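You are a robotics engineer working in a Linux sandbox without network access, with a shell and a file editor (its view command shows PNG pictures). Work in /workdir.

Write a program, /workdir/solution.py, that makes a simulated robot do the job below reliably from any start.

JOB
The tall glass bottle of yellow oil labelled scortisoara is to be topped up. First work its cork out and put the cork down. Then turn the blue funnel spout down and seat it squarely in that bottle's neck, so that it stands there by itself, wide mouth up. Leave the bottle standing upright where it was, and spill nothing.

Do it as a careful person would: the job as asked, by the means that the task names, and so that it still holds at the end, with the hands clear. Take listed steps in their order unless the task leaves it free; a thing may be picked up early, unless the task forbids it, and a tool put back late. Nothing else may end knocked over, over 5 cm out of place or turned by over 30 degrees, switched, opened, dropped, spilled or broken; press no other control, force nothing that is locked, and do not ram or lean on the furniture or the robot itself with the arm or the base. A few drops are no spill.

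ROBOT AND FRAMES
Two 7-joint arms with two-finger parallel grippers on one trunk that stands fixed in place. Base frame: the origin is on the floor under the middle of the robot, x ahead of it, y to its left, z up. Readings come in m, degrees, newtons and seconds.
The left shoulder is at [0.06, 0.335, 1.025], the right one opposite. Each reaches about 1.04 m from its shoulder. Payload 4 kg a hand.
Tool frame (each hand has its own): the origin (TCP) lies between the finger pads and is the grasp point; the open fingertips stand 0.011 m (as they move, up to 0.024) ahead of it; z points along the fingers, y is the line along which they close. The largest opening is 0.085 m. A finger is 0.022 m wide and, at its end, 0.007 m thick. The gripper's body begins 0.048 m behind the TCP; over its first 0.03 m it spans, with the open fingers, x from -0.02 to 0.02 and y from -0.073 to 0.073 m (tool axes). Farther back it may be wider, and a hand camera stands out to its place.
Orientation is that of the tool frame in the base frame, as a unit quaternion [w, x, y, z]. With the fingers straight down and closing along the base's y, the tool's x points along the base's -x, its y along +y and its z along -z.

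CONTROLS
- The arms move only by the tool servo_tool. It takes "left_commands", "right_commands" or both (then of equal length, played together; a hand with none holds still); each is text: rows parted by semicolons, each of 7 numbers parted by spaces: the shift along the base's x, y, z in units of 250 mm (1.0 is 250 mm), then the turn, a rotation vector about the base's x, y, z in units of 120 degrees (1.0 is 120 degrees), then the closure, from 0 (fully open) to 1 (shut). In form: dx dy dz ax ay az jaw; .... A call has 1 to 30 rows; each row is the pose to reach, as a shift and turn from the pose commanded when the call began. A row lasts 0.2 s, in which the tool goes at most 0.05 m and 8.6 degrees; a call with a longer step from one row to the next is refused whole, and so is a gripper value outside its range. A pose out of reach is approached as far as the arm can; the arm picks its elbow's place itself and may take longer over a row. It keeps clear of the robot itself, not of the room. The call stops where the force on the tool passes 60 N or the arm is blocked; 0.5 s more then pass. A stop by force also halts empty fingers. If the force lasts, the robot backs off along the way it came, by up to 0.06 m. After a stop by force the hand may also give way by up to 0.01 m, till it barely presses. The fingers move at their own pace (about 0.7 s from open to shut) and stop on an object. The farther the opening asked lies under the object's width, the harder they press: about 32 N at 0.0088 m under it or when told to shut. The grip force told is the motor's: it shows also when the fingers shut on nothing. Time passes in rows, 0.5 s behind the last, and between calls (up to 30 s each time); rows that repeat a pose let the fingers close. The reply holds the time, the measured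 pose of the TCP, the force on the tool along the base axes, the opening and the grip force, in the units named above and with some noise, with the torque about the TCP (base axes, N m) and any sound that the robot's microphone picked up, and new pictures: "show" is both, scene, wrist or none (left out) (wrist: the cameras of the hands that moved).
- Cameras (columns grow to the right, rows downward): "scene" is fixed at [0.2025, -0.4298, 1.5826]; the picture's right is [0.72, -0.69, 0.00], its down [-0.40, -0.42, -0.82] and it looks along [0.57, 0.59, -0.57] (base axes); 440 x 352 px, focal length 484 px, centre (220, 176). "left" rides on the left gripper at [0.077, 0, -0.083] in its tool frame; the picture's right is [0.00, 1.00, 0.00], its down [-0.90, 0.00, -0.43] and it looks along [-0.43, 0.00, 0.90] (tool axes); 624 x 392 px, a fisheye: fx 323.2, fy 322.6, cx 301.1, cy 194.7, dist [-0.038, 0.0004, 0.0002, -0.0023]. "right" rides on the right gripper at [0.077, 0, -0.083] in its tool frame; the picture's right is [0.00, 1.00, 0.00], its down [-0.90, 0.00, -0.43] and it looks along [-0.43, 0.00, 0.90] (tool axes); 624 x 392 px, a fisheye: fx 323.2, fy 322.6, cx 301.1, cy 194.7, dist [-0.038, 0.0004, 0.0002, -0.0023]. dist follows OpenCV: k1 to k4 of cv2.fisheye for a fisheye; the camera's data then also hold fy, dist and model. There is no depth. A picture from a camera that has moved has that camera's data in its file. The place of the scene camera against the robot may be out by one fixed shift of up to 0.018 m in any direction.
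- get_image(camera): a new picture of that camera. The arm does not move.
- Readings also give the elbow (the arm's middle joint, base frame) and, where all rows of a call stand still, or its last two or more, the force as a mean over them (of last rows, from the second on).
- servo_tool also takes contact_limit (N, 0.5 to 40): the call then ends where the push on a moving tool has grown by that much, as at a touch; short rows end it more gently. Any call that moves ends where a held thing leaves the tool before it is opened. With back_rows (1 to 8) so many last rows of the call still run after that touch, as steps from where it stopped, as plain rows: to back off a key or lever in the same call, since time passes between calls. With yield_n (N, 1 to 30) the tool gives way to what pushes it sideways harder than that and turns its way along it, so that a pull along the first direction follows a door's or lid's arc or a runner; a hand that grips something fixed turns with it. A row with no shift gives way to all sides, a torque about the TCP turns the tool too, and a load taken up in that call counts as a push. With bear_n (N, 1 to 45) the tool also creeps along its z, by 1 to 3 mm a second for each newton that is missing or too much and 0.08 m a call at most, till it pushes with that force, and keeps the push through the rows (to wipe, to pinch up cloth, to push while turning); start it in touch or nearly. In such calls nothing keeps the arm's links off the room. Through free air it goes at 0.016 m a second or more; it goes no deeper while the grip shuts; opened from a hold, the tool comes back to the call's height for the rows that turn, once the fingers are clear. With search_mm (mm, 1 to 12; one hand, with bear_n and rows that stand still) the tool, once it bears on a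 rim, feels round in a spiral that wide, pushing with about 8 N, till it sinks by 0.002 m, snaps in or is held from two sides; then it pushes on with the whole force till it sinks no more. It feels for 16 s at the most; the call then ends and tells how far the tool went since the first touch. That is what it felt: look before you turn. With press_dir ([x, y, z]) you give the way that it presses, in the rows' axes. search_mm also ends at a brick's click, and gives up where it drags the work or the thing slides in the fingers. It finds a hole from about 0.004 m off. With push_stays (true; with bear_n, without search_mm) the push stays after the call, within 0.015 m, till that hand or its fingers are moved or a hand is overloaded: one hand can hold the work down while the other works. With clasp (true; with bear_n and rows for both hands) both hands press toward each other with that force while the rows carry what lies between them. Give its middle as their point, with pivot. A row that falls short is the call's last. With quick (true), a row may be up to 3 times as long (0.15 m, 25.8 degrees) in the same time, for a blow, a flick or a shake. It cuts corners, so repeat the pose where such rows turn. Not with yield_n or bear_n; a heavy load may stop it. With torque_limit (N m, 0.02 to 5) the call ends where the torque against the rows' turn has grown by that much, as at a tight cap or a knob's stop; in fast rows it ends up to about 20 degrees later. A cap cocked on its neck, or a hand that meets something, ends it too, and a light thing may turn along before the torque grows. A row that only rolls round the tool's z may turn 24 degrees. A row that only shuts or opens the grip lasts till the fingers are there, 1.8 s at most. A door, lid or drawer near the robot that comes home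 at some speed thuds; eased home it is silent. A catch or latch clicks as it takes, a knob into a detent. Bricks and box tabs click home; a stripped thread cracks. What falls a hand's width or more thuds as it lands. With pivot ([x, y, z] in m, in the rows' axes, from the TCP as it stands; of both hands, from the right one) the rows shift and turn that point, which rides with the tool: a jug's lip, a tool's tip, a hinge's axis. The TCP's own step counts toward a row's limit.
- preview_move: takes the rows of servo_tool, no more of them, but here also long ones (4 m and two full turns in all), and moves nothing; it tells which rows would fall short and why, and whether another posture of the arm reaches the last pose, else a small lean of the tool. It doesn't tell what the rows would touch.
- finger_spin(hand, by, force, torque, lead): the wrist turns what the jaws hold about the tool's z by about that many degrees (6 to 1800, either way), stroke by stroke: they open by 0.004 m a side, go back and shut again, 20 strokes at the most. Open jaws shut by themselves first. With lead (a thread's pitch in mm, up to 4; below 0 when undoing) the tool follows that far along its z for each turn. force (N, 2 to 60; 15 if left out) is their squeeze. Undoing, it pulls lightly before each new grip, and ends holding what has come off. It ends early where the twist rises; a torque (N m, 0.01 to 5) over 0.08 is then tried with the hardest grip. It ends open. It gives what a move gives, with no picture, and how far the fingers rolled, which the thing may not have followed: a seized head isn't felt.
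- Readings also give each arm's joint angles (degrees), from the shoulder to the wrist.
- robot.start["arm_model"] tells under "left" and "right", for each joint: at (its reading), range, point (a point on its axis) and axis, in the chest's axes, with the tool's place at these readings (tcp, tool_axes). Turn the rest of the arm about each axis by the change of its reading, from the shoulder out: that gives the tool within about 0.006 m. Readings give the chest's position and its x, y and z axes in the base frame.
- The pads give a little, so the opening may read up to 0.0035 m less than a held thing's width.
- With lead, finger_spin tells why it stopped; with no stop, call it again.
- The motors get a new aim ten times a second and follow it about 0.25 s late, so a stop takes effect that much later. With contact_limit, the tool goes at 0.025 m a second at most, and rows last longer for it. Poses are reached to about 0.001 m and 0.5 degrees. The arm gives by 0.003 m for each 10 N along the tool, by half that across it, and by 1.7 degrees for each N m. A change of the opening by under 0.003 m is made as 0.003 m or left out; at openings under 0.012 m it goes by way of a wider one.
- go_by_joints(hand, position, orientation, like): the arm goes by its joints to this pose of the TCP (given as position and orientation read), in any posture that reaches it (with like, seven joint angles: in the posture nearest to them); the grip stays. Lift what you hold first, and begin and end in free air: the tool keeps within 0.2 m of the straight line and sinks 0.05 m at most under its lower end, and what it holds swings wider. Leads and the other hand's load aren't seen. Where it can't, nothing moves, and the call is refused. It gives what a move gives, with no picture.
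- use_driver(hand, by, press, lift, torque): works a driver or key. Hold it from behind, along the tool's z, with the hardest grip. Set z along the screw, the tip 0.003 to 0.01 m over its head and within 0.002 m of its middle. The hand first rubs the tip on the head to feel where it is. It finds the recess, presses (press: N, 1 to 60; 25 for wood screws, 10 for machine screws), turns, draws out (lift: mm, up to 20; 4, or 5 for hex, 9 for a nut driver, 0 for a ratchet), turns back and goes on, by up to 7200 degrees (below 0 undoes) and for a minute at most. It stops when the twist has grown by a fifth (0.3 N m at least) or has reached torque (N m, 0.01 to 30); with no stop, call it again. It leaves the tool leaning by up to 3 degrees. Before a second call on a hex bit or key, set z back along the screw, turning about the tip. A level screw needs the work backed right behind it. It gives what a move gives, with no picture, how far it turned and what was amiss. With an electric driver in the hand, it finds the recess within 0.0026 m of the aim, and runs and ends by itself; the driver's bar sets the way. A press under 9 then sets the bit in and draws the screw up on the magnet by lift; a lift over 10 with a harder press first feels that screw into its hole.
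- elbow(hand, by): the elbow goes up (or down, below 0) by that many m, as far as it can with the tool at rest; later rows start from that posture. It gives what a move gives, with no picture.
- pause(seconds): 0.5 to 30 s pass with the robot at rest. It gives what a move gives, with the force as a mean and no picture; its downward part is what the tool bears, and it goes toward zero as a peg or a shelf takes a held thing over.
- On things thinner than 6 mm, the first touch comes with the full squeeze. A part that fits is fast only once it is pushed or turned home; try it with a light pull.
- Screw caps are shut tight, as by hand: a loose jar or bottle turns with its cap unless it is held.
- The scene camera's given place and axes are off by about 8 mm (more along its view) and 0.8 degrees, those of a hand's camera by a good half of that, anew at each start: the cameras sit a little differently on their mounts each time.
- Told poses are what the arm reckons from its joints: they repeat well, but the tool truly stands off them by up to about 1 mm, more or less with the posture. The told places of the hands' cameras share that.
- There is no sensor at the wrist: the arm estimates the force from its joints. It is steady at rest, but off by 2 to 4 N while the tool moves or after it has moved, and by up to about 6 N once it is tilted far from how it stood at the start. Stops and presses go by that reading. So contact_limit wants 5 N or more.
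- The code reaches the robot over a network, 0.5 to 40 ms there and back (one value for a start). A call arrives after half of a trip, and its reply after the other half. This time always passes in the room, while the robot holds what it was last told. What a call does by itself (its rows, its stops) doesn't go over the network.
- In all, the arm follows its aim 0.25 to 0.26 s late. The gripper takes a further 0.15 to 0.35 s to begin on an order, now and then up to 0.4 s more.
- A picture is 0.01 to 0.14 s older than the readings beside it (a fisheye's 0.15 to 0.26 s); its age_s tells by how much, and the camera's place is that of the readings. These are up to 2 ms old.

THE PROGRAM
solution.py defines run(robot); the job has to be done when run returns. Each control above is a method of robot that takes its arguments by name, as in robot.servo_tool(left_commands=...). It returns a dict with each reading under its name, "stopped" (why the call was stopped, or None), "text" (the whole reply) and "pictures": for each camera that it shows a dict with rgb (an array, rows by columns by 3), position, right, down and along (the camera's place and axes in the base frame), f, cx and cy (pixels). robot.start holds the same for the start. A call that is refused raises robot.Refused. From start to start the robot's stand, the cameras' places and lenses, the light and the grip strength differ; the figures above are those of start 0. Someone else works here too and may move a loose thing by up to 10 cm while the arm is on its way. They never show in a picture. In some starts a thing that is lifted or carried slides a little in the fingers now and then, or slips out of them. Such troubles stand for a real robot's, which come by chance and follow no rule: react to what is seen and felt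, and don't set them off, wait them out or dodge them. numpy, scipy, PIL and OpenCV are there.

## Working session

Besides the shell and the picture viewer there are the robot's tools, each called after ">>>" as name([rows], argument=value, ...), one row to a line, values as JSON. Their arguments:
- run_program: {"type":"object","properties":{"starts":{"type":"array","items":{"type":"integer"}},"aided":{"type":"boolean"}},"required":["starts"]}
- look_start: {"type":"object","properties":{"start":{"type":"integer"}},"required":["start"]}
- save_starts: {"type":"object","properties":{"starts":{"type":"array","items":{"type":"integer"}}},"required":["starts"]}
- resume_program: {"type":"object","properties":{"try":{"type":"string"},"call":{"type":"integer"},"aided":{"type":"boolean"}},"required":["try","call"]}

Start 0 reads:
t: 0.0
left_position: [0.4268, 0.1713, 1.1515]
left_orientation: [0.001, 0.0, 1.0, 0.0]
left_force: [0.0, 0.0, 0.0]
left_ft_torque: [0.0, 0.0, 0.0]
left_width: 0.0851
left_grip_force: 0.1
left_joint angles: [-1.8, 14.6, -34.6, 72.9, 8.3, 94.8, 148.7]
left_elbow: [0.1619, 0.3401, 1.4331]
right_position: [0.3272, -0.1846, 1.198]
right_orientation: [-0.001, 0.001, 1.0, 0.0]
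right_force: [0.0, 0.0, 0.0]
right_ft_torque: [0.0, 0.0, 0.0]
right_width: 0.0851
right_grip_force: 0.1
right_joint angles: [39.3, -0.8, 10.7, 79.4, 0.2, 101.4, 151.5]
right_elbow: [0.0598, -0.3371, 1.4459]
chest position: [0.0, 0.0003, 1.025]
chest axes: [[1.0, -0.0002, 0.0], [0.0002, 1.0, 0.0], [0.0, 0.0, 1.0]]
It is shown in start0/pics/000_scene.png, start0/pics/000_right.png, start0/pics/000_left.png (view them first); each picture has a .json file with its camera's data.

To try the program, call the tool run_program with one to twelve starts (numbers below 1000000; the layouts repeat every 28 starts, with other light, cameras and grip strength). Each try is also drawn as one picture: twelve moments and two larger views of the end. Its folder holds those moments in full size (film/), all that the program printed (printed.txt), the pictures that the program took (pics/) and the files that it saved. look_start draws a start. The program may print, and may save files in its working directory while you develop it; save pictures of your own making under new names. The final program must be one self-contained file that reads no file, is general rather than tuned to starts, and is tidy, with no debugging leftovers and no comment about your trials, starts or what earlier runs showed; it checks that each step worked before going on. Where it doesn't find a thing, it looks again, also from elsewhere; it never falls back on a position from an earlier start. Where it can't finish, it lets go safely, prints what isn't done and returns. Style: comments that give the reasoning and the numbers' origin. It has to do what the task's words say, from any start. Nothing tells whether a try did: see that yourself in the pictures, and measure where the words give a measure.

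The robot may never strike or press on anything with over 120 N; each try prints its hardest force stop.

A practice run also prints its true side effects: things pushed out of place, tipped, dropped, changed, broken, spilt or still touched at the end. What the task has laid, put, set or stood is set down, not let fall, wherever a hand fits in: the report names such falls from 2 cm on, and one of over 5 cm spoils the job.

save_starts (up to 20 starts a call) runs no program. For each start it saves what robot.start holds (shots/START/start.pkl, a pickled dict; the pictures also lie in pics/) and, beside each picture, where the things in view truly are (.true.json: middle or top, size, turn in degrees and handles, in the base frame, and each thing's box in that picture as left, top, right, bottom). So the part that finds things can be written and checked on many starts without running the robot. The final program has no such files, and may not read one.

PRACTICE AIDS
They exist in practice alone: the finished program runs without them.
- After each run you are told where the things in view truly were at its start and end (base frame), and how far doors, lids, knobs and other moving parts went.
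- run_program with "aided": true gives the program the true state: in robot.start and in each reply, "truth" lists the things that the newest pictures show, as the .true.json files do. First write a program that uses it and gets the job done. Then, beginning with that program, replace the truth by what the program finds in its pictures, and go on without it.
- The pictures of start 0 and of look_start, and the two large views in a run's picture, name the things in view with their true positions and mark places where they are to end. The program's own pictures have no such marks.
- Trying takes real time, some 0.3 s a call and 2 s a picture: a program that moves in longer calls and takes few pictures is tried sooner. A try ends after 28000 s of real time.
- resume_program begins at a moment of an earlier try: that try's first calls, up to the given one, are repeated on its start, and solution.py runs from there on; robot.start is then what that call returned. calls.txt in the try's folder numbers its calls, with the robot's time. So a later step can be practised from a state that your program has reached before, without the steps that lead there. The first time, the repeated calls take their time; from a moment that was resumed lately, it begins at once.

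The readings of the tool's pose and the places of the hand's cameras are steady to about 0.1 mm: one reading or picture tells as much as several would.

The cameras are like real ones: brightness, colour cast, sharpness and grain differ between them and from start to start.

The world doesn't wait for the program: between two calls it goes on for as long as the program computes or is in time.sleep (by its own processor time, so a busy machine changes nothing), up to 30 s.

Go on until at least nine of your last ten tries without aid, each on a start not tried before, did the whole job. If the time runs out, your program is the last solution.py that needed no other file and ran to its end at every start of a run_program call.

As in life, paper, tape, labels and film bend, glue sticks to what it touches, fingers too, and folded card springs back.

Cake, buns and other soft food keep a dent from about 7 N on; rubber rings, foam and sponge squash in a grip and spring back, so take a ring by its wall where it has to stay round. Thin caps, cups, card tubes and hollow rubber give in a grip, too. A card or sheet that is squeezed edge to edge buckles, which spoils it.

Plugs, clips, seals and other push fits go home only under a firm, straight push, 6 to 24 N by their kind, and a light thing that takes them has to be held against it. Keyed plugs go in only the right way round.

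```bash
cd /workdir; ls -laR . | head -50; cat start0/pics/*.json; nproc; python3 -c "import cv2, numpy, scipy; print(cv2.__version__, numpy.__version__, scipy.__version__)"
```

```text
.:
total 16
drwxr-xr-x  4 agent agent 4096 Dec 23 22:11 .
drwxr-xr-x 22 root  root  4096 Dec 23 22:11 ..
drwxr-xr-x  2 agent agent 4096 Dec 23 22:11 pics
drwxr-xr-x  3 agent agent 4096 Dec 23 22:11 start0

./pics:
total 8
drwxr-xr-x 2 agent agent 4096 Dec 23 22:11 .
drwxr-xr-x 4 agent agent 4096 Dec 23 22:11 ..

./start0:
total 12
drwxr-xr-x 3 agent agent 4096 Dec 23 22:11 .
drwxr-xr-x 4 agent agent 4096 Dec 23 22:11 ..
drwxr-xr-x 2 agent agent 4096 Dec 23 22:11 pics

./start0/pics:
total 900
drwxr-xr-x 2 agent agent   4096 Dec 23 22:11 .
drwxr-xr-x 3 agent agent   4096 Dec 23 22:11 ..
-rw-r--r-- 1 agent agent    270 Jan  1  1970 000_left.json
-rw-r--r-- 1 agent agent 328372 Jan  1  1970 000_left.png
-rw-r--r-- 1 agent agent    269 Jan  1  1970 000_right.json
-rw-r--r-- 1 agent agent 361542 Jan  1  1970 000_right.png
-rw-r--r-- 1 agent agent    197 Jan  1  1970 000_scene.json
-rw-r--r-- 1 agent agent 202934 Jan  1  1970 000_scene.png
{"position": [0.3492, 0.1722, 1.2341], "right": [0.0001, 1.0, 0.0012], "down": [0.9016, -0.0005, 0.4325], "along": [0.4325, 0.001, -0.9016], "f": 323.2, "cx": 301.1, "cy": 194.7, "fy": 322.6, "dist": [-0.038, 0.0004, 0.0002, -0.0023], "model": "fisheye", "age_s": 0.187}{"position": [0.2504, -0.1844, 1.2813], "right": [0.0012, 1.0, 0.0004], "down": [0.9028, -0.0012, 0.43], "along": [0.43, -0.0001, -0.9028], "f": 323.2, "cx": 301.1, "cy": 194.7, "fy": 322.6, "dist": [-0.038, 0.0004, 0.0002, -0.0023], "model": "fisheye", "age_s": 0.219}{"position": [0.2025, -0.4298, 1.5826], "right": [0.7236, -0.6902, 0.0], "down": [-0.396, -0.4152, -0.819], "along": [0.5653, 0.5927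, -0.5738], "f": 483.6, "cx": 220.0, "cy": 176.0, "age_s": 0.029}2
4.12.0 2.3.5 1.16.1
```

View /workdir/start0/pics/000_scene.png

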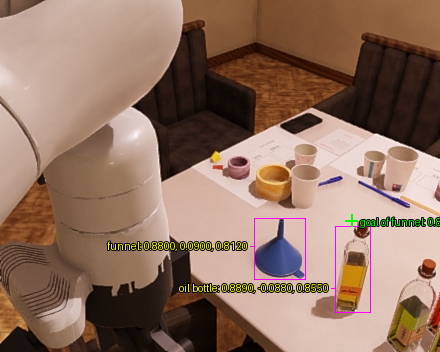

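View /workdir/start0/pics/000_left.png

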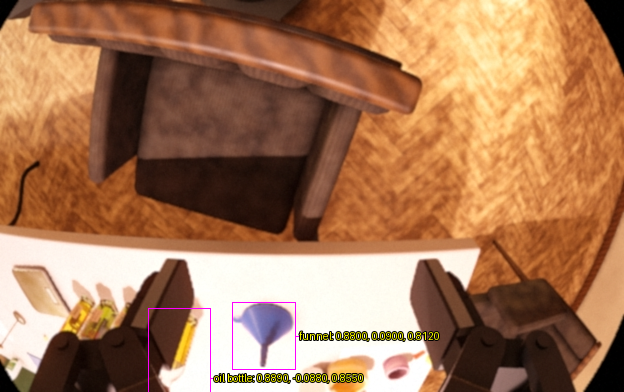

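View /workdir/start0/pics/000_right.png

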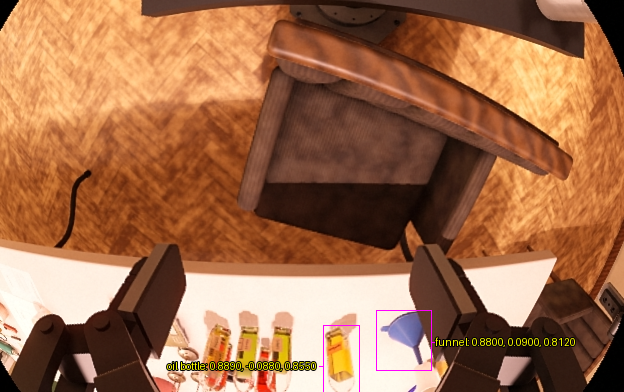

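>>> save_starts(starts=[0,1,2,3,4,5,6,7,8,9,10,11,12,13,14,15,16,17,18,19])

```text
shots/0: start.pkl, pics/000_scene.true.json, pics/000_right.true.json, pics/000_left.true.json
shots/1: start.pkl, pics/000_scene.true.json, pics/000_right.true.json, pics/000_left.true.json
shots/2: start.pkl, pics/000_scene.true.json, pics/000_right.true.json, pics/000_left.true.json
shots/3: start.pkl, pics/000_scene.true.json, pics/000_right.true.json, pics/000_left.true.json
shots/4: start.pkl, pics/000_scene.true.json, pics/000_right.true.json, pics/000_left.true.json
shots/5: start.pkl, pics/000_scene.true.json, pics/000_right.true.json, pics/000_left.true.json
shots/6: start.pkl, pics/000_scene.true.json, pics/000_right.true.json, pics/000_left.true.json
shots/7: start.pkl, pics/000_scene.true.json, pics/000_right.true.json, pics/000_left.true.json
shots/8: start.pkl, pics/000_scene.true.json, pics/000_right.true.json, pics/000_left.true.json
shots/9: start.pkl, pics/000_scene.true.json, pics/000_right.true.json, pics/000_left.true.json
shots/10: start.pkl, pics/000_scene.true.json, pics/000_right.true.json, pics/000_left.true.json
shots/11: start.pkl, pics/000_scene.true.json, pics/000_right.true.json, pics/000_left.true.json
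shots/12: start.pkl, pics/000_scene.true.json, pics/000_right.true.json, pics/000_left.true.json
shots/13: start.pkl, pics/000_scene.true.json, pics/000_right.true.json, pics/000_left.true.json
shots/14: start.pkl, pics/000_scene.true.json, pics/000_right.true.json, pics/000_left.true.json
shots/15: start.pkl, pics/000_scene.true.json, pics/000_right.true.json, pics/000_left.true.json
shots/16: start.pkl, pics/000_scene.true.json, pics/000_right.true.json, pics/000_left.true.json
shots/17: start.pkl, pics/000_scene.true.json, pics/000_right.true.json, pics/000_left.true.json
shots/18: start.pkl, pics/000_scene.true.json, pics/000_right.true.json, pics/000_left.true.json
shots/19: start.pkl, pics/000_scene.true.json, pics/000_right.true.json, pics/000_left.true.json
```

>>> save_starts(starts=[20,21,22,23,24,25,26,27])

```text
shots/20: start.pkl, pics/000_scene.true.json, pics/000_right.true.json, pics/000_left.true.json
shots/21: start.pkl, pics/000_scene.true.json, pics/000_right.true.json, pics/000_left.true.json
shots/22: start.pkl, pics/000_scene.true.json, pics/000_right.true.json, pics/000_left.true.json
shots/23: start.pkl, pics/000_scene.true.json, pics/000_right.true.json, pics/000_left.true.json
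shots/24: start.pkl, pics/000_scene.true.json, pics/000_right.true.json, pics/000_left.true.json
shots/25: start.pkl, pics/000_scene.true.json, pics/000_right.true.json, pics/000_left.true.json
shots/26: start.pkl, pics/000_scene.true.json, pics/000_right.true.json, pics/000_left.true.json
shots/27: start.pkl, pics/000_scene.true.json, pics/000_right.true.json, pics/000_left.true.json
```

```bash
cd /workdir; ls shots/0 shots/0/pics; for f in shots/0/pics/*.true.json; do echo $f; cat $f; echo; done; python3 -c "
import pickle, numpy as np
s=pickle.load(open('shots/0/start.pkl','rb'))
def show(d,ind=0):
    for k,v in d.items():
        if isinstance(v,dict): print(' '*ind,k); show(v,ind+2)
        elif isinstance(v,np.ndarray) and v.size>20: print(' '*ind,k,v.shape,v.dtype)
        else: print(' '*ind,k,repr(v))
show(s)
"
```

```text
shots/0:
pics
start.pkl

shots/0/pics:
000_left.json
000_left.png
000_left.true.json
000_right.json
000_right.png
000_right.true.json
000_scene.json
000_scene.png
000_scene.true.json
shots/0/pics/000_left.true.json
{"time_s": 0.0, "things": [{"name": "oil bottle", "centre": [0.889, -0.088, 0.855], "size": [0.046, 0.046, 0.211], "yaw": -52.0, "tilt": 0, "foot_top_z": [0.75, 0.961], "box": [148, 308, 210, 401]}, {"name": "funnel", "centre": [0.88, 0.09, 0.812], "size": [0.135, 0.115, 0.125], "yaw": -90.0, "tilt": 0, "foot_top_z": [0.75, 0.875], "box": [232, 302, 295, 369]}]}
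shots/0/pics/000_right.true.json
{"time_s": 0.0, "things": [{"name": "oil bottle", "centre": [0.889, -0.088, 0.855], "size": [0.046, 0.046, 0.211], "yaw": -52.0, "tilt": 0, "foot_top_z": [0.75, 0.961], "box": [323, 325, 359, 405]}, {"name": "funnel", "centre": [0.88, 0.09, 0.812], "size": [0.135, 0.115, 0.125], "yaw": -90.0, "tilt": 0, "foot_top_z": [0.75, 0.875], "box": [376, 310, 431, 370]}]}
shots/0/pics/000_scene.true.json
{"time_s": 0.0, "things": [{"name": "oil bottle", "centre": [0.889, -0.088, 0.855], "size": [0.046, 0.046, 0.211], "yaw": -52.0, "tilt": 0, "foot_top_z": [0.75, 0.961], "box": [335, 226, 370, 312]}, {"name": "funnel", "centre": [0.88, 0.09, 0.812], "size": [0.135, 0.115, 0.125], "yaw": -90.0, "tilt": 0, "foot_top_z": [0.75, 0.875], "box": [254, 218, 305, 279]}]}
 stopped None
 text 't: 0.0\nleft_position: [0.4268, 0.1713, 1.1515]\nleft_orientation: [0.001, 0.0, 1.0, 0.0]\nleft_force: [0.0, 0.0, 0.0]\nleft_ft_torque: [0.0, 0.0, 0.0]\nleft_width: 0.0851\nleft_grip_force: 0.1\nleft_joint angles: [-1.8, 14.6, -34.6, 72.9, 8.3, 94.8, 148.7]\nleft_elbow: [0.1619, 0.3401, 1.4331]\nright_position: [0.3272, -0.1846, 1.198]\nright_orientation: [-0.001, 0.001, 1.0, 0.0]\nright_force: [0.0, 0.0, 0.0]\nright_ft_torque: [0.0, 0.0, 0.0]\nright_width: 0.0851\nright_grip_force: 0.1\nright_joint angles: [39.3, -0.8, 10.7, 79.4, 0.2, 101.4, 151.5]\nright_elbow: [0.0598, -0.3371, 1.4459]\nchest position: [0.0, 0.0003, 1.025]\nchest axes: [[1.0, -0.0002, 0.0], [0.0002, 1.0, 0.0], [0.0, 0.0, 1.0]]'
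 t 0.0
 left_position [0.4268, 0.1713, 1.1515]
 left_orientation [0.001, 0.0, 1.0, 0.0]
 left_force [0.0, 0.0, 0.0]
 left_ft_torque [0.0, 0.0, 0.0]
 left_width 0.0851
 left_grip_force 0.1
 left_joint angles [-1.8, 14.6, -34.6, 72.9, 8.3, 94.8, 148.7]
 left_elbow [0.1619, 0.3401, 1.4331]
 right_position [0.3272, -0.1846, 1.198]
 right_orientation [-0.001, 0.001, 1.0, 0.0]
 right_force [0.0, 0.0, 0.0]
 right_ft_torque [0.0, 0.0, 0.0]
 right_width 0.0851
 right_grip_force 0.1
 right_joint angles [39.3, -0.8, 10.7, 79.4, 0.2, 101.4, 151.5]
 right_elbow [0.0598, -0.3371, 1.4459]
 chest position [0.0, 0.0003, 1.025]
 chest axes [[1.0, -0.0002, 0.0], [0.0002, 1.0, 0.0], [0.0, 0.0, 1.0]]
 pictures
   scene
     position array([ 0.2025, -0.4298,  1.5826])
     right array([ 0.7236, -0.6902,  0.    ])
     down array([-0.396 , -0.4152, -0.819 ])
     along array([ 0.5653,  0.5927, -0.5738])
     f 483.6
     cx 220.0
     cy 176.0
     age_s 0.029
     rgb (352, 440, 3) uint8
   right
     position array([ 0.2504, -0.1844,  1.2813])
     right array([1.2e-03, 1.0e+00, 4.0e-04])
     down array([ 0.9028, -0.0012,  0.43  ])
     along array([ 4.300e-01, -1.000e-04, -9.028e-01])
     f 323.2
     cx 301.1
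     cy 194.7
     fy 322.6
     dist array([-0.038 ,  0.0004,  0.0002, -0.0023])
     model 'fisheye'
     age_s 0.219
     rgb (392, 624, 3) uint8
   left
     position array([0.3492, 0.1722, 1.2341])
     right array([1.0e-04, 1.0e+00, 1.2e-03])
     down array([ 9.016e-01, -5.000e-04,  4.325e-01])
     along array([ 0.4325,  0.001 , -0.9016])
     f 323.2
     cx 301.1
     cy 194.7
     fy 322.6
     dist array([-0.038 ,  0.0004,  0.0002, -0.0023])
     model 'fisheye'
     age_s 0.187
     rgb (392, 624, 3) uint8
 arm_model
   left
     at [-1.78, 14.56, -34.61, 72.94, 8.29, 94.84, 148.71]
     range [[-175.0, 175.0], [-126.0, 126.0], [-175.0, 175.0], [2.0, 145.0], [-175.0, 175.0], [-117.0, 117.0], [-175.0, 175.0]]
     point [[0.06, 0.33, -0.1284], [0.0598, 0.3354, 0.0], [0.1125, 0.3434, 0.2036], [0.162, 0.3397, 0.4082], [0.3362, 0.2266, 0.427], [0.4264, 0.1717, 0.4362], [0.4266, 0.1715, 0.2687]]
     axis [[0.0, 0.0, -1.0], [-0.031, 0.9995, 0.0], [0.2513, 0.0078, 0.9679], [0.524, 0.8397, -0.1428], [0.8517, -0.5169, 0.0862], [0.5187, 0.8549, 0.0009], [0.002, -0.0001, -1.0]]
     slides [False, False, False, False, False, False, False]
     tcp [0.4269, 0.1715, 0.1267]
     tool_axes [[-1.0, -0.0008, -0.002], [-0.0008, 1.0, -0.0001], [0.002, -0.0001, -1.0]]
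   right
     at [39.26, -0.79, 10.74, 79.42, 0.16, 101.42, 151.47]
     range [[-175.0, 175.0], [-126.0, 126.0], [-175.0, 175.0], [2.0, 145.0], [-175.0, 175.0], [-117.0, 117.0], [-175.0, 175.0]]
     point [[0.06, -0.33, -0.1284], [0.0634, -0.3342, 0.0], [0.0652, -0.3409, 0.2104], [0.0599, -0.3372, 0.4207], [0.2365, -0.2341, 0.4618], [0.3277, -0.1844, 0.4826], [0.3274, -0.1844, 0.3152]]
     axis [[0.0, 0.0, 1.0], [-0.6328, 0.7743, 0.0], [0.0107, 0.0088, -0.9999], [-0.4774, 0.8787, 0.0026], [-0.8617, -0.4676, -0.1969], [-0.4769, 0.879, -0.0001], [0.001, 0.0007, 1.0]]
     slides [False, False, False, False, False, False, False]
     tcp [0.3273, -0.1845, 0.1731]
     tool_axes [[-1.0, 0.0008, 0.001], [0.0008, 1.0, -0.0007], [-0.001, -0.0007, -1.0]]
```

```bash
cd /workdir; mkdir -p view; cat > mont.py <<'E'
import pickle, numpy as np, cv2, sys
def montage(ims, cols):
    h=max(i.shape[0] for i in ims); w=max(i.shape[1] for i in ims)
    rows=(len(ims)+cols-1)//cols
    M=np.zeros((rows*h,cols*w,3),np.uint8)
    for k,i in enumerate(ims):
        M[k//cols*h:k//cols*h+i.shape[0],k%cols*w:k%cols*w+i.shape[1]]=i
    return M
if __name__=='__main__':
    for cam in ['scene']:
        for part in range(3):
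            ims=[]
            for s in range(part*12,min(28,part*12+12)):
                d=pickle.load(open(f'shots/{s}/start.pkl','rb'))
                im=d['pictures'][cam]['rgb'][:,:,::-1].copy()
                cv2.putText(im,str(s),(5,20),0,0.7,(0,255,0),2)
                ims.append(im)
            cv2.imwrite(f'view/m_{cam}_{part}.png',montage(ims,4))
E
python3 mont.py
```

```text
(no output)
```

View /workdir/view/m_scene_0.png

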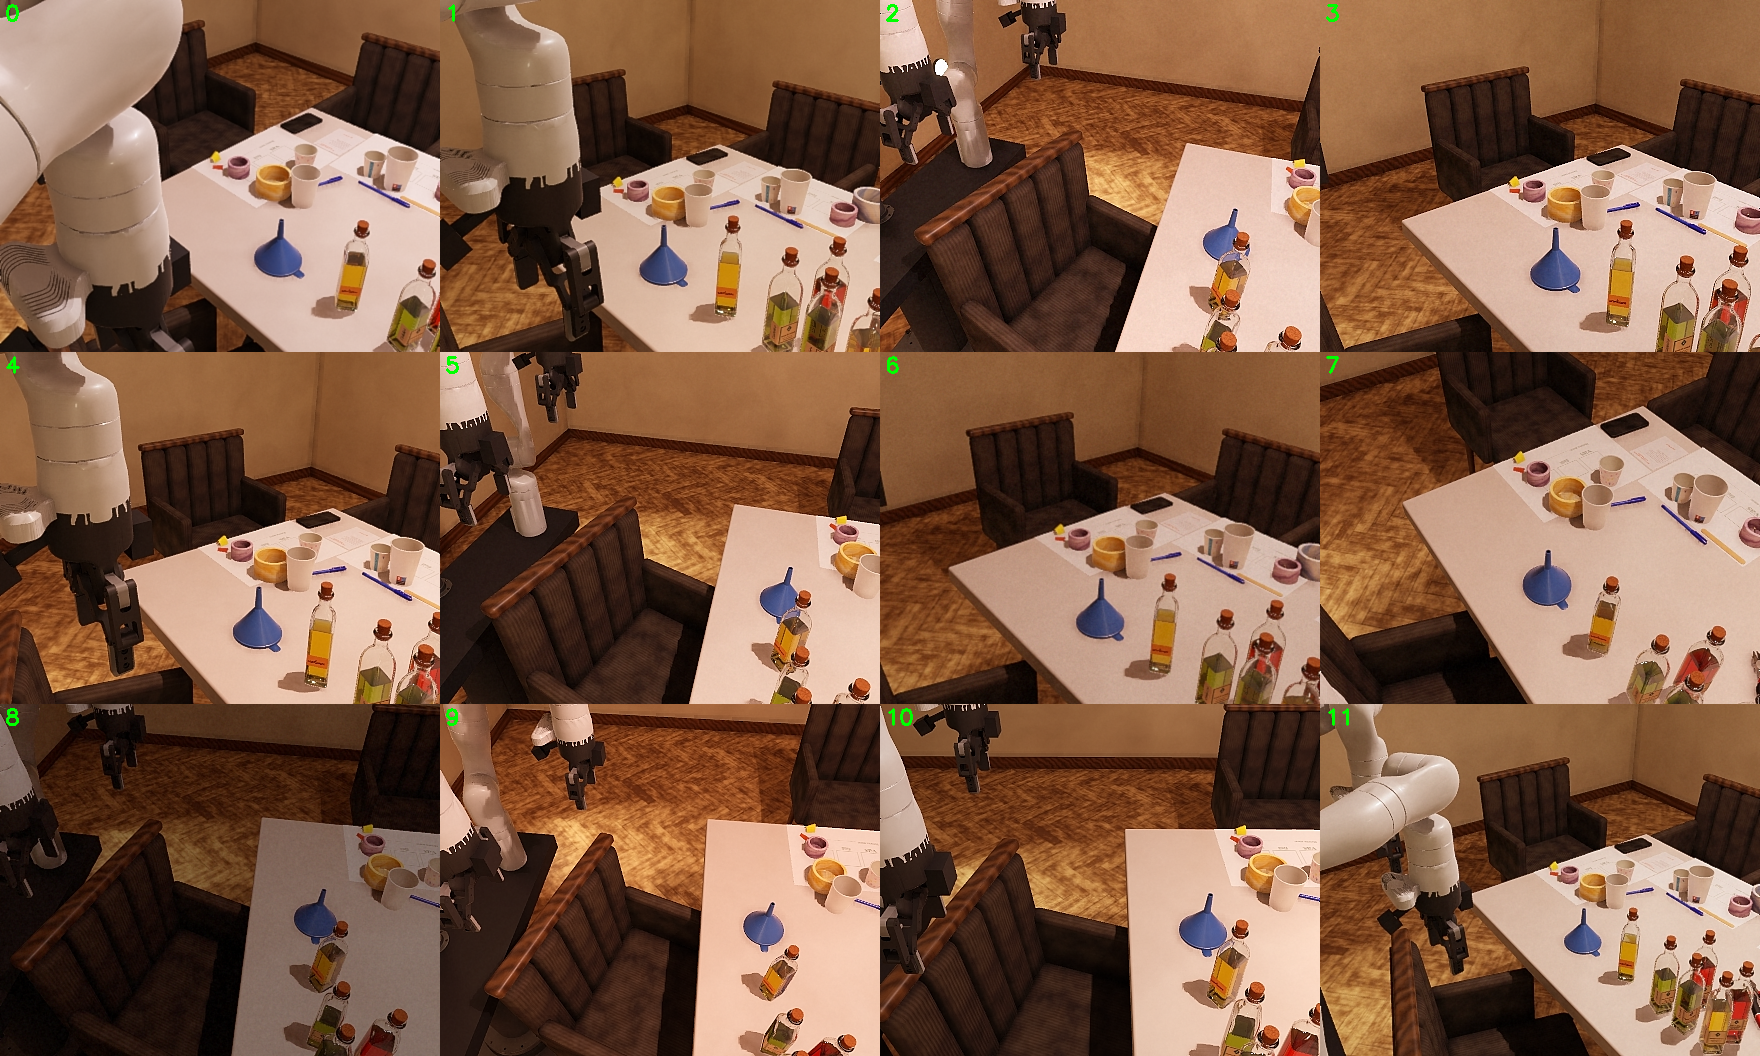

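View /workdir/view/m_scene_1.png

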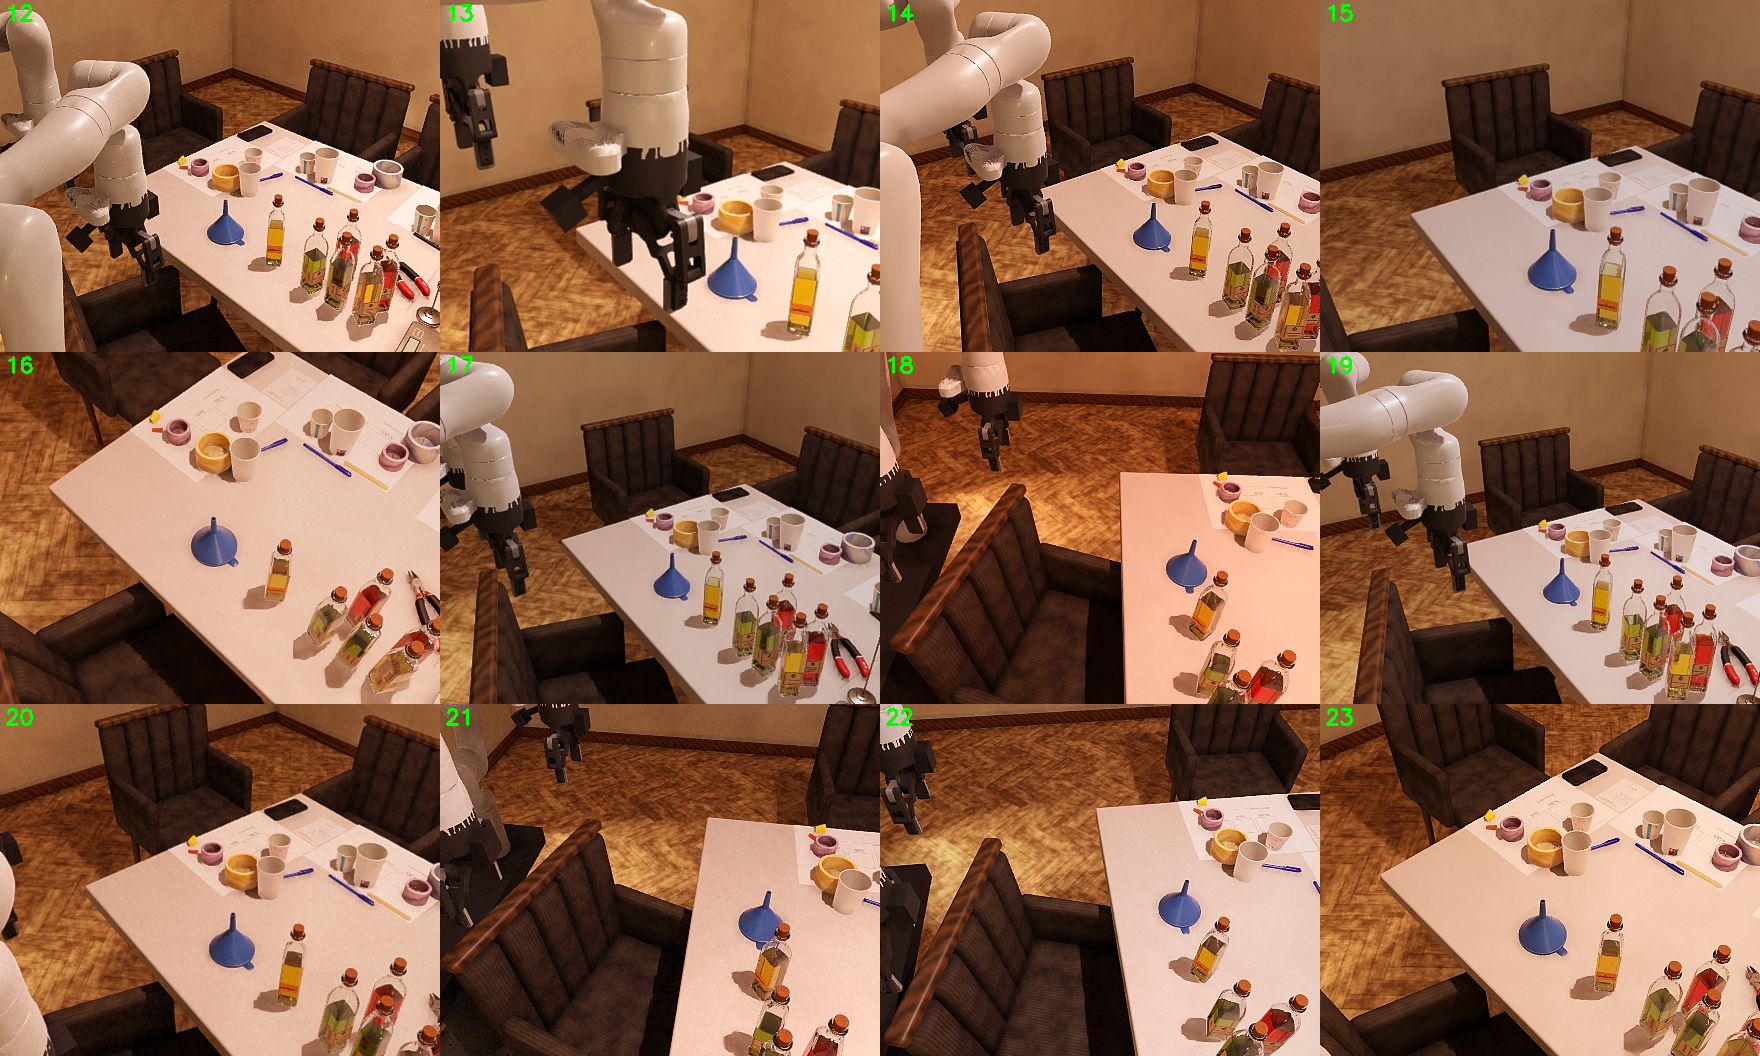

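```bash
cd /workdir; python3 -c "
import json,pickle,numpy as np
for s in range(28):
    th={}
    for c in ['scene','left','right']:
        for t in json.load(open(f'shots/{s}/pics/000_{c}.true.json'))['things']:
            th.setdefault(t['name'],t)
    d=pickle.load(open(f'shots/{s}/start.pkl','rb'))
    print(s,' | '.join(f\"{n} {t['centre']} {t['size']} {t['yaw']} {t['tilt']} {t['foot_top_z']}\" for n,t in th.items()))
    print('     ',d['left_position'],d['right_position'],d['chest position'],d['pictures']['scene']['position'],d['pictures']['scene']['along'])
"
```

```text
0 oil bottle [0.889, -0.088, 0.855] [0.046, 0.046, 0.211] -52.0 0 [0.75, 0.961] | funnel [0.88, 0.09, 0.812] [0.135, 0.115, 0.125] -90.0 0 [0.75, 0.875]
      [0.4268, 0.1713, 1.1515] [0.3272, -0.1846, 1.198] [0.0, 0.0003, 1.025] [ 0.2025 -0.4298  1.5826] [ 0.5653  0.5927 -0.5738]
1 oil bottle [0.889, -0.038, 0.855] [0.046, 0.046, 0.211] -52.0 0 [0.75, 0.961] | funnel [0.88, 0.14, 0.812] [0.135, 0.115, 0.125] -90.0 0 [0.75, 0.875]
      [0.357, 0.1195, 1.1773] [0.413, -0.2025, 1.1514] [-0.0001, -0.0, 1.0248] [ 0.2455 -0.5393  1.4562] [ 0.5984  0.6739 -0.4334]
2 oil bottle [0.889, 0.012, 0.855] [0.046, 0.046, 0.211] -52.0 0 [0.75, 0.961] | funnel [0.88, 0.19, 0.812] [0.135, 0.115, 0.125] -90.0 0 [0.75, 0.875]
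      [0.3993, 0.2282, 1.1511] [0.3558, -0.1221, 1.1509] [-0.0001, -0.0, 1.0249] [ 0.83   -0.5462  1.5007] [-0.2694  0.7423 -0.6136]
3 oil bottle [0.889, -0.088, 0.855] [0.046, 0.046, 0.211] -52.0 0 [0.75, 0.961] | funnel [0.88, 0.09, 0.812] [0.135, 0.115, 0.125] -90.0 0 [0.75, 0.875]
      [0.3625, 0.1008, 1.1509] [0.3377, -0.1661, 1.1714] [-0.0001, 0.0001, 1.0249] [ 0.3143 -0.5979  1.4465] [ 0.5502  0.7075 -0.4435]
4 oil bottle [0.889, -0.038, 0.855] [0.046, 0.046, 0.211] -52.0 0 [0.75, 0.961] | funnel [0.88, 0.14, 0.812] [0.135, 0.115, 0.125] -90.0 0 [0.75, 0.875]
      [0.3456, 0.1489, 1.2103] [0.423, -0.1801, 1.1508] [0.0001, -0.0001, 1.0246] [ 0.3122 -0.5844  1.441 ] [ 0.4928  0.756  -0.4309]
5 oil bottle [0.889, 0.012, 0.855] [0.046, 0.046, 0.211] -52.0 0 [0.75, 0.961] | funnel [0.88, 0.19, 0.812] [0.135, 0.115, 0.125] -90.0 0 [0.75, 0.875]
      [0.3176, 0.2017, 1.2214] [0.35, -0.1381, 1.1926] [0.0001, -0.0001, 1.0249] [ 0.7761 -0.56    1.5389] [-0.2183  0.7621 -0.6096]
6 oil bottle [0.889, -0.088, 0.855] [0.046, 0.046, 0.211] -52.0 0 [0.75, 0.961] | funnel [0.88, 0.09, 0.812] [0.135, 0.115, 0.125] -90.0 0 [0.75, 0.875]
      [0.3578, 0.1168, 1.1908] [0.3355, -0.1701, 1.2197] [-0.0, 0.0, 1.0247] [ 0.2837 -0.585   1.4833] [ 0.5696  0.6742 -0.4701]
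7 oil bottle [0.889, -0.038, 0.855] [0.046, 0.046, 0.211] -52.0 0 [0.75, 0.961] | funnel [0.88, 0.14, 0.812] [0.135, 0.115, 0.125] -90.0 0 [0.75, 0.875]
      [0.4209, 0.1854, 1.1514] [0.416, -0.194, 1.1514] [-0.0, -0.0001, 1.0248] [ 0.4979 -0.4026  1.674 ] [ 0.3561  0.5593 -0.7486]
8 oil bottle [0.889, 0.012, 0.855] [0.046, 0.046, 0.211] -52.0 0 [0.75, 0.961] | funnel [0.88, 0.19, 0.812] [0.135, 0.115, 0.125] -90.0 0 [0.75, 0.875]
      [0.408, 0.2118, 1.1511] [0.3641, -0.0948, 1.151] [-0.0001, -0.0, 1.0249] [ 0.7057 -0.4736  1.5873] [-0.0991  0.6915 -0.7156]
9 oil bottle [0.889, -0.038, 0.855] [0.046, 0.046, 0.211] -52.0 0 [0.75, 0.961] | funnel [0.88, 0.14, 0.812] [0.135, 0.115, 0.125] -90.0 0 [0.75, 0.875]
      [0.4062, 0.2151, 1.1511] [0.3454, -0.1481, 1.2292] [-0.0001, 0.0001, 1.0249] [ 0.6645 -0.4638  1.6922] [-0.0708  0.6124 -0.7874]
10 oil bottle [0.889, 0.012, 0.855] [0.046, 0.046, 0.211] -52.0 0 [0.75, 0.961] | funnel [0.88, 0.19, 0.812] [0.135, 0.115, 0.125] -90.0 0 [0.75, 0.875]
      [0.3952, 0.2341, 1.1508] [0.4225, -0.1822, 1.1516] [0.0001, -0.0002, 1.025] [ 0.6598 -0.5507  1.5644] [-0.0215  0.7624 -0.6467]
11 oil bottle [0.889, -0.038, 0.855] [0.046, 0.046, 0.211] -52.0 0 [0.75, 0.961] | funnel [0.88, 0.14, 0.812] [0.135, 0.115, 0.125] -90.0 0 [0.75, 0.875]
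      [0.3511, 0.1353, 1.2126] [0.353, -0.1308, 1.1506] [0.0001, -0.0001, 1.0247] [ 0.1516 -0.7537  1.6811] [ 0.4724  0.7109 -0.5211]
12 oil bottle [0.889, 0.012, 0.855] [0.046, 0.046, 0.211] -52.0 0 [0.75, 0.961] | funnel [0.88, 0.19, 0.812] [0.135, 0.115, 0.125] -90.0 0 [0.75, 0.875]
      [0.4037, 0.2201, 1.151] [0.3629, -0.1, 1.1513] [-0.0001, -0.0, 1.0248] [ 0.0487 -0.6213  1.6949] [ 0.5886  0.6127 -0.5275]
13 oil bottle [0.889, -0.038, 0.855] [0.046, 0.046, 0.211] -52.0 0 [0.75, 0.961] | funnel [0.88, 0.14, 0.812] [0.135, 0.115, 0.125] -90.0 0 [0.75, 0.875]
      [0.354, 0.1284, 1.2052] [0.4243, -0.1769, 1.1511] [0.0002, 0.0, 1.0248] [ 0.196  -0.5074  1.4217] [ 0.5328  0.7416 -0.4077]
14 oil bottle [0.889, 0.012, 0.855] [0.046, 0.046, 0.211] -52.0 0 [0.75, 0.961] | funnel [0.88, 0.19, 0.812] [0.135, 0.115, 0.125] -90.0 0 [0.75, 0.875]
      [0.3461, 0.1474, 1.2033] [0.3626, -0.0995, 1.1759] [-0.0001, -0.0001, 1.0247] [ 0.0953 -0.7074  1.6515] [ 0.4724  0.7315 -0.4917]
15 oil bottle [0.889, -0.038, 0.855] [0.046, 0.046, 0.211] -52.0 0 [0.75, 0.961] | funnel [0.88, 0.14, 0.812] [0.135, 0.115, 0.125] -90.0 0 [0.75, 0.875]
      [0.3382, 0.1647, 1.2213] [0.3401, -0.1613, 1.1864] [-0.0, -0.0, 1.0249] [ 0.3616 -0.597   1.4692] [ 0.4853  0.7414 -0.4634]
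16 oil bottle [0.889, 0.012, 0.855] [0.046, 0.046, 0.211] -52.0 0 [0.75, 0.961] | funnel [0.88, 0.19, 0.812] [0.135, 0.115, 0.125] -90.0 0 [0.75, 0.875]
      [0.3231, 0.191, 1.2147] [0.348, -0.1417, 1.1799] [-0.0001, 0.0, 1.0248] [ 0.4698 -0.2154  1.7805] [ 0.3728  0.362  -0.8544]
17 oil bottle [0.889, -0.038, 0.855] [0.046, 0.046, 0.211] -52.0 0 [0.75, 0.961] | funnel [0.88, 0.14, 0.812] [0.135, 0.115, 0.125] -90.0 0 [0.75, 0.875]
      [0.3571, 0.1191, 1.1511] [0.3444, -0.1514, 1.1913] [0.0002, 0.0001, 1.0248] [ 0.2123 -0.8412  1.6619] [ 0.4694  0.7305 -0.496 ]
18 oil bottle [0.889, 0.012, 0.855] [0.046, 0.046, 0.211] -52.0 0 [0.75, 0.961] | funnel [0.88, 0.19, 0.812] [0.135, 0.115, 0.125] -90.0 0 [0.75, 0.875]
      [0.4267, 0.1715, 1.151] [0.3535, -0.1279, 1.19] [-0.0002, 0.0, 1.0249] [ 0.6294 -0.5055  1.6086] [-0.0188  0.7066 -0.7074]
19 oil bottle [0.889, -0.038, 0.855] [0.046, 0.046, 0.211] -52.0 0 [0.75, 0.961] | funnel [0.88, 0.14, 0.812] [0.135, 0.115, 0.125] -90.0 0 [0.75, 0.875]
      [0.3542, 0.1268, 1.1512] [0.4225, -0.1821, 1.1516] [-0.0001, 0.0001, 1.0248] [ 0.1899 -0.8719  1.5938] [ 0.4572  0.772  -0.4415]
20 oil bottle [0.889, 0.012, 0.855] [0.046, 0.046, 0.211] -52.0 0 [0.75, 0.961] | funnel [0.88, 0.19, 0.812] [0.135, 0.115, 0.125] -90.0 0 [0.75, 0.875]
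      [0.4157, 0.1962, 1.1511] [0.3427, -0.1546, 1.1742] [-0.0001, 0.0001, 1.0247] [ 0.3705 -0.4214  1.6428] [ 0.4767  0.5956 -0.6465]
21 oil bottle [0.889, -0.038, 0.855] [0.046, 0.046, 0.211] -52.0 0 [0.75, 0.961] | funnel [0.88, 0.14, 0.812] [0.135, 0.115, 0.125] -90.0 0 [0.75, 0.875]
      [0.4249, 0.1757, 1.1509] [0.4141, -0.2002, 1.1511] [0.0, 0.0001, 1.0248] [ 0.7372 -0.5456  1.585 ] [-0.1265  0.7042 -0.6986]
22 oil bottle [0.889, 0.012, 0.855] [0.046, 0.046, 0.211] -52.0 0 [0.75, 0.961] | funnel [0.88, 0.19, 0.812] [0.135, 0.115, 0.125] -90.0 0 [0.75, 0.875]
      [0.3423, 0.1561, 1.1962] [0.3573, -0.1176, 1.188] [-0.0, -0.0, 1.0248] [ 0.574  -0.4208  1.6626] [ 0.0702  0.6317 -0.7721]
23 oil bottle [0.889, -0.038, 0.855] [0.046, 0.046, 0.211] -52.0 0 [0.75, 0.961] | funnel [0.88, 0.14, 0.812] [0.135, 0.115, 0.125] -90.0 0 [0.75, 0.875]
      [0.3504, 0.1368, 1.2226] [0.3533, -0.1287, 1.1513] [0.0001, -0.0001, 1.0249] [ 0.4044 -0.3546  1.6753] [ 0.4684  0.501  -0.7278]
24 oil bottle [0.889, 0.012, 0.855] [0.046, 0.046, 0.211] -52.0 0 [0.75, 0.961] | funnel [0.88, 0.19, 0.812] [0.135, 0.115, 0.125] -90.0 0 [0.75, 0.875]
      [0.4292, 0.1642, 1.151] [0.3604, -0.1082, 1.2032] [0.0, -0.0, 1.0249] [ 0.3224 -0.5434  1.4312] [ 0.5332  0.7354 -0.4183]
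25 oil bottle [0.889, -0.038, 0.855] [0.046, 0.046, 0.211] -52.0 0 [0.75, 0.961] | funnel [0.88, 0.14, 0.812] [0.135, 0.115, 0.125] -90.0 0 [0.75, 0.875]
      [0.3485, 0.1415, 1.1741] [0.3354, -0.1707, 1.1879] [-0.0001, 0.0, 1.0247] [ 0.7305 -0.545   1.6145] [-0.1586  0.6828 -0.7132]
26 oil bottle [0.889, 0.012, 0.855] [0.046, 0.046, 0.211] -52.0 0 [0.75, 0.961] | funnel [0.88, 0.19, 0.812] [0.135, 0.115, 0.125] -90.0 0 [0.75, 0.875]
      [0.4048, 0.2176, 1.1511] [0.3562, -0.1206, 1.1724] [-0.0001, -0.0001, 1.0249] [ 0.6767 -0.421   1.6688] [-0.0721  0.6169 -0.7837]
27 oil bottle [0.889, 0.012, 0.855] [0.046, 0.046, 0.211] -52.0 0 [0.75, 0.961] | funnel [0.88, 0.19, 0.812] [0.135, 0.115, 0.125] -90.0 0 [0.75, 0.875]
      [0.3393, 0.1623, 1.1942] [0.36, -0.1102, 1.1509] [-0.0, -0.0, 1.0249] [ 0.2437 -0.4759  1.4479] [ 0.5516  0.7122 -0.4341]
```

```bash
cd /workdir; python3 -c "
import pickle, cv2, json
from mont import montage
ims=[]
for s in [4,13,3,7,16,24]:
    d=pickle.load(open(f'shots/{s}/start.pkl','rb'))
    im=d['pictures']['scene']['rgb'][:,:,::-1]
    th=json.load(open(f'shots/{s}/pics/000_scene.true.json'))['things']
    x0=min(t['box'][0] for t in th)-8; y0=min(t['box'][1] for t in th)-8
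    c=im[y0:y0+125,x0:x0+140]
    ims.append(cv2.resize(c,None,fx=4.3,fy=4.3,interpolation=cv2.INTER_CUBIC))
cv2.imwrite('view/z.png',montage(ims,3))
"
```

```text
(no output)
```

View /workdir/view/z.png

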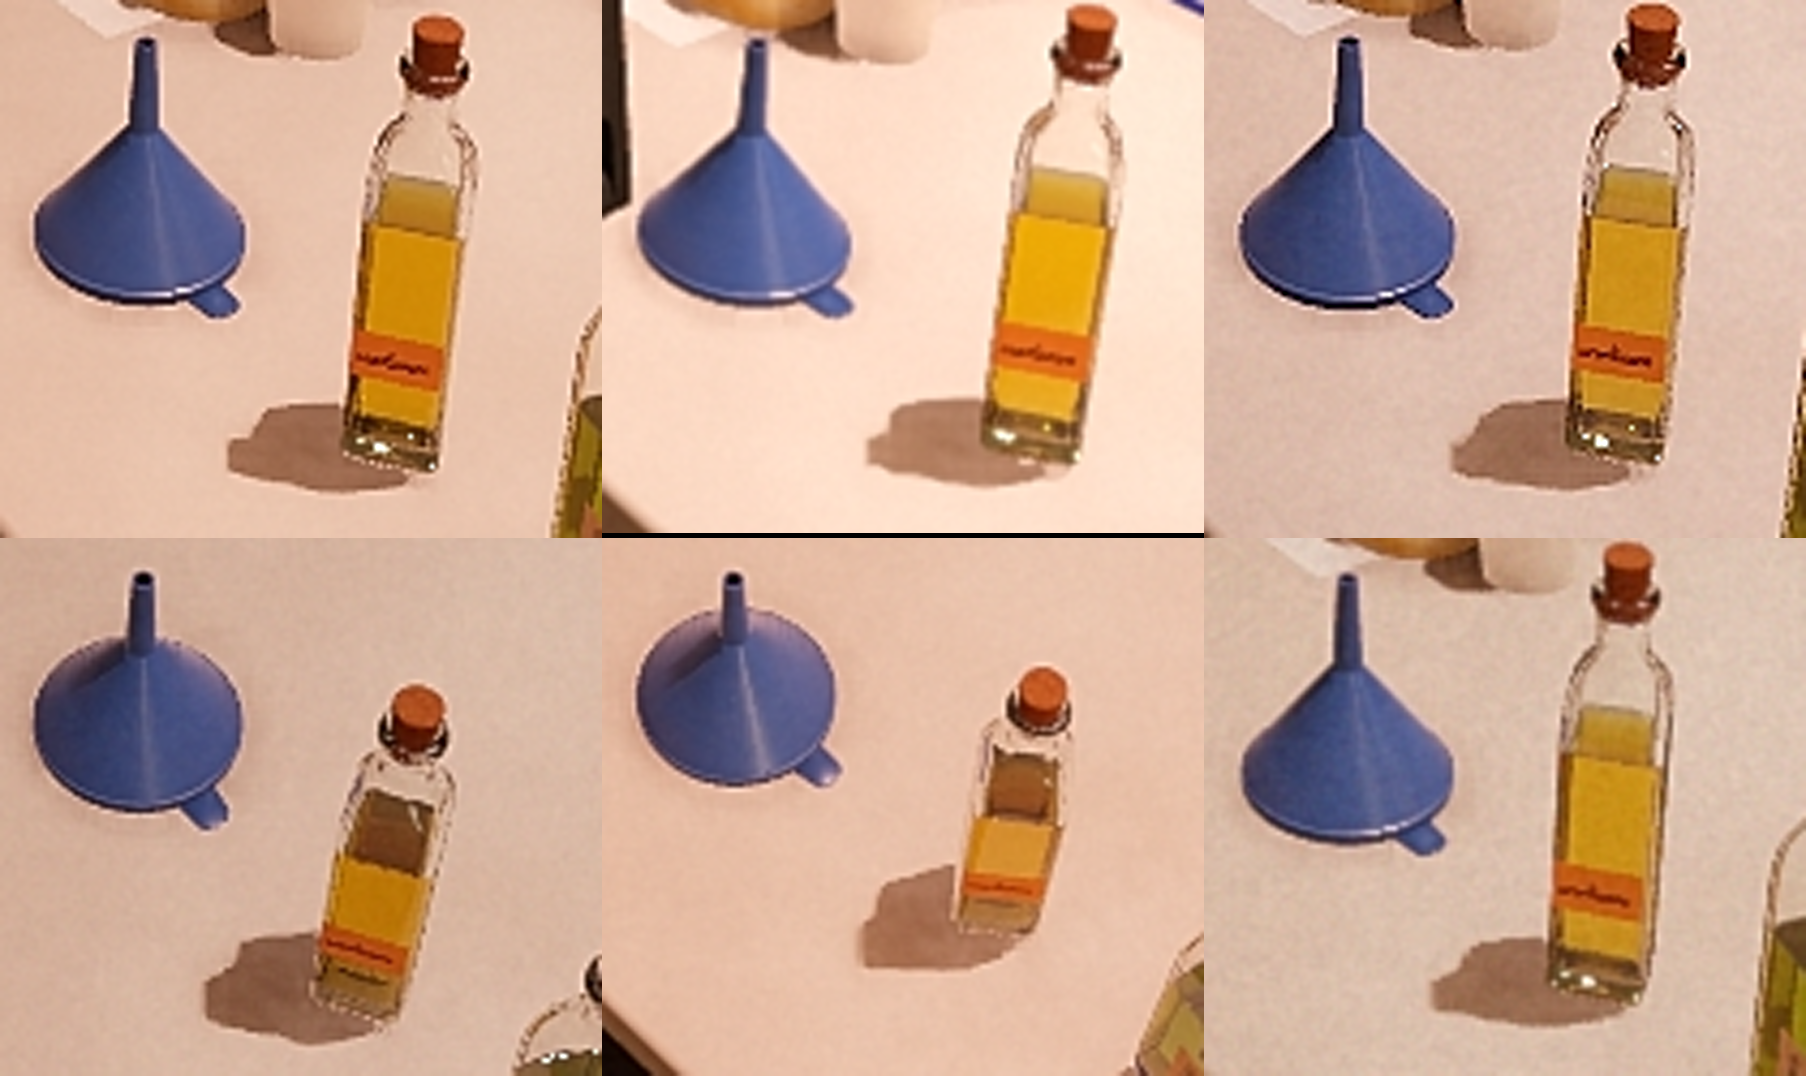

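>>> look_start(start=17)

```text
t: 0.0
left_position: [0.3571, 0.1191, 1.1511]
left_orientation: [0.0, 0.0, 1.0, 0.0]
left_force: [0.0, 0.0, 0.0]
left_ft_torque: [0.0, 0.0, 0.0]
left_width: 0.0851
left_grip_force: 0.1
left_joint angles: [34.5, 6.9, -0.8, 79.8, 0.1, 93.2, 144.7]
left_elbow: [0.1041, 0.3061, 1.443]
right_position: [0.3444, -0.1514, 1.1913]
right_orientation: [0.0, 0.0, 1.0, 0.0]
right_force: [0.0, 0.0, 0.0]
right_ft_torque: [0.0, 0.0, 0.0]
right_width: 0.0851
right_grip_force: 0.0
right_joint angles: [32.1, 3.6, 0.2, 76.1, 0.0, 100.3, 148.1]
right_elbow: [0.0849, -0.3199, 1.4451]
chest position: [0.0002, 0.0001, 1.0248]
chest axes: [[1.0, 0.0, 0.0], [0.0, 1.0, 0.0], [0.0, 0.0, 1.0]]
pictures: runs/003_start17/pics/000_scene.png, runs/003_start17/pics/000_right.png, runs/003_start17/pics/000_left.png
```

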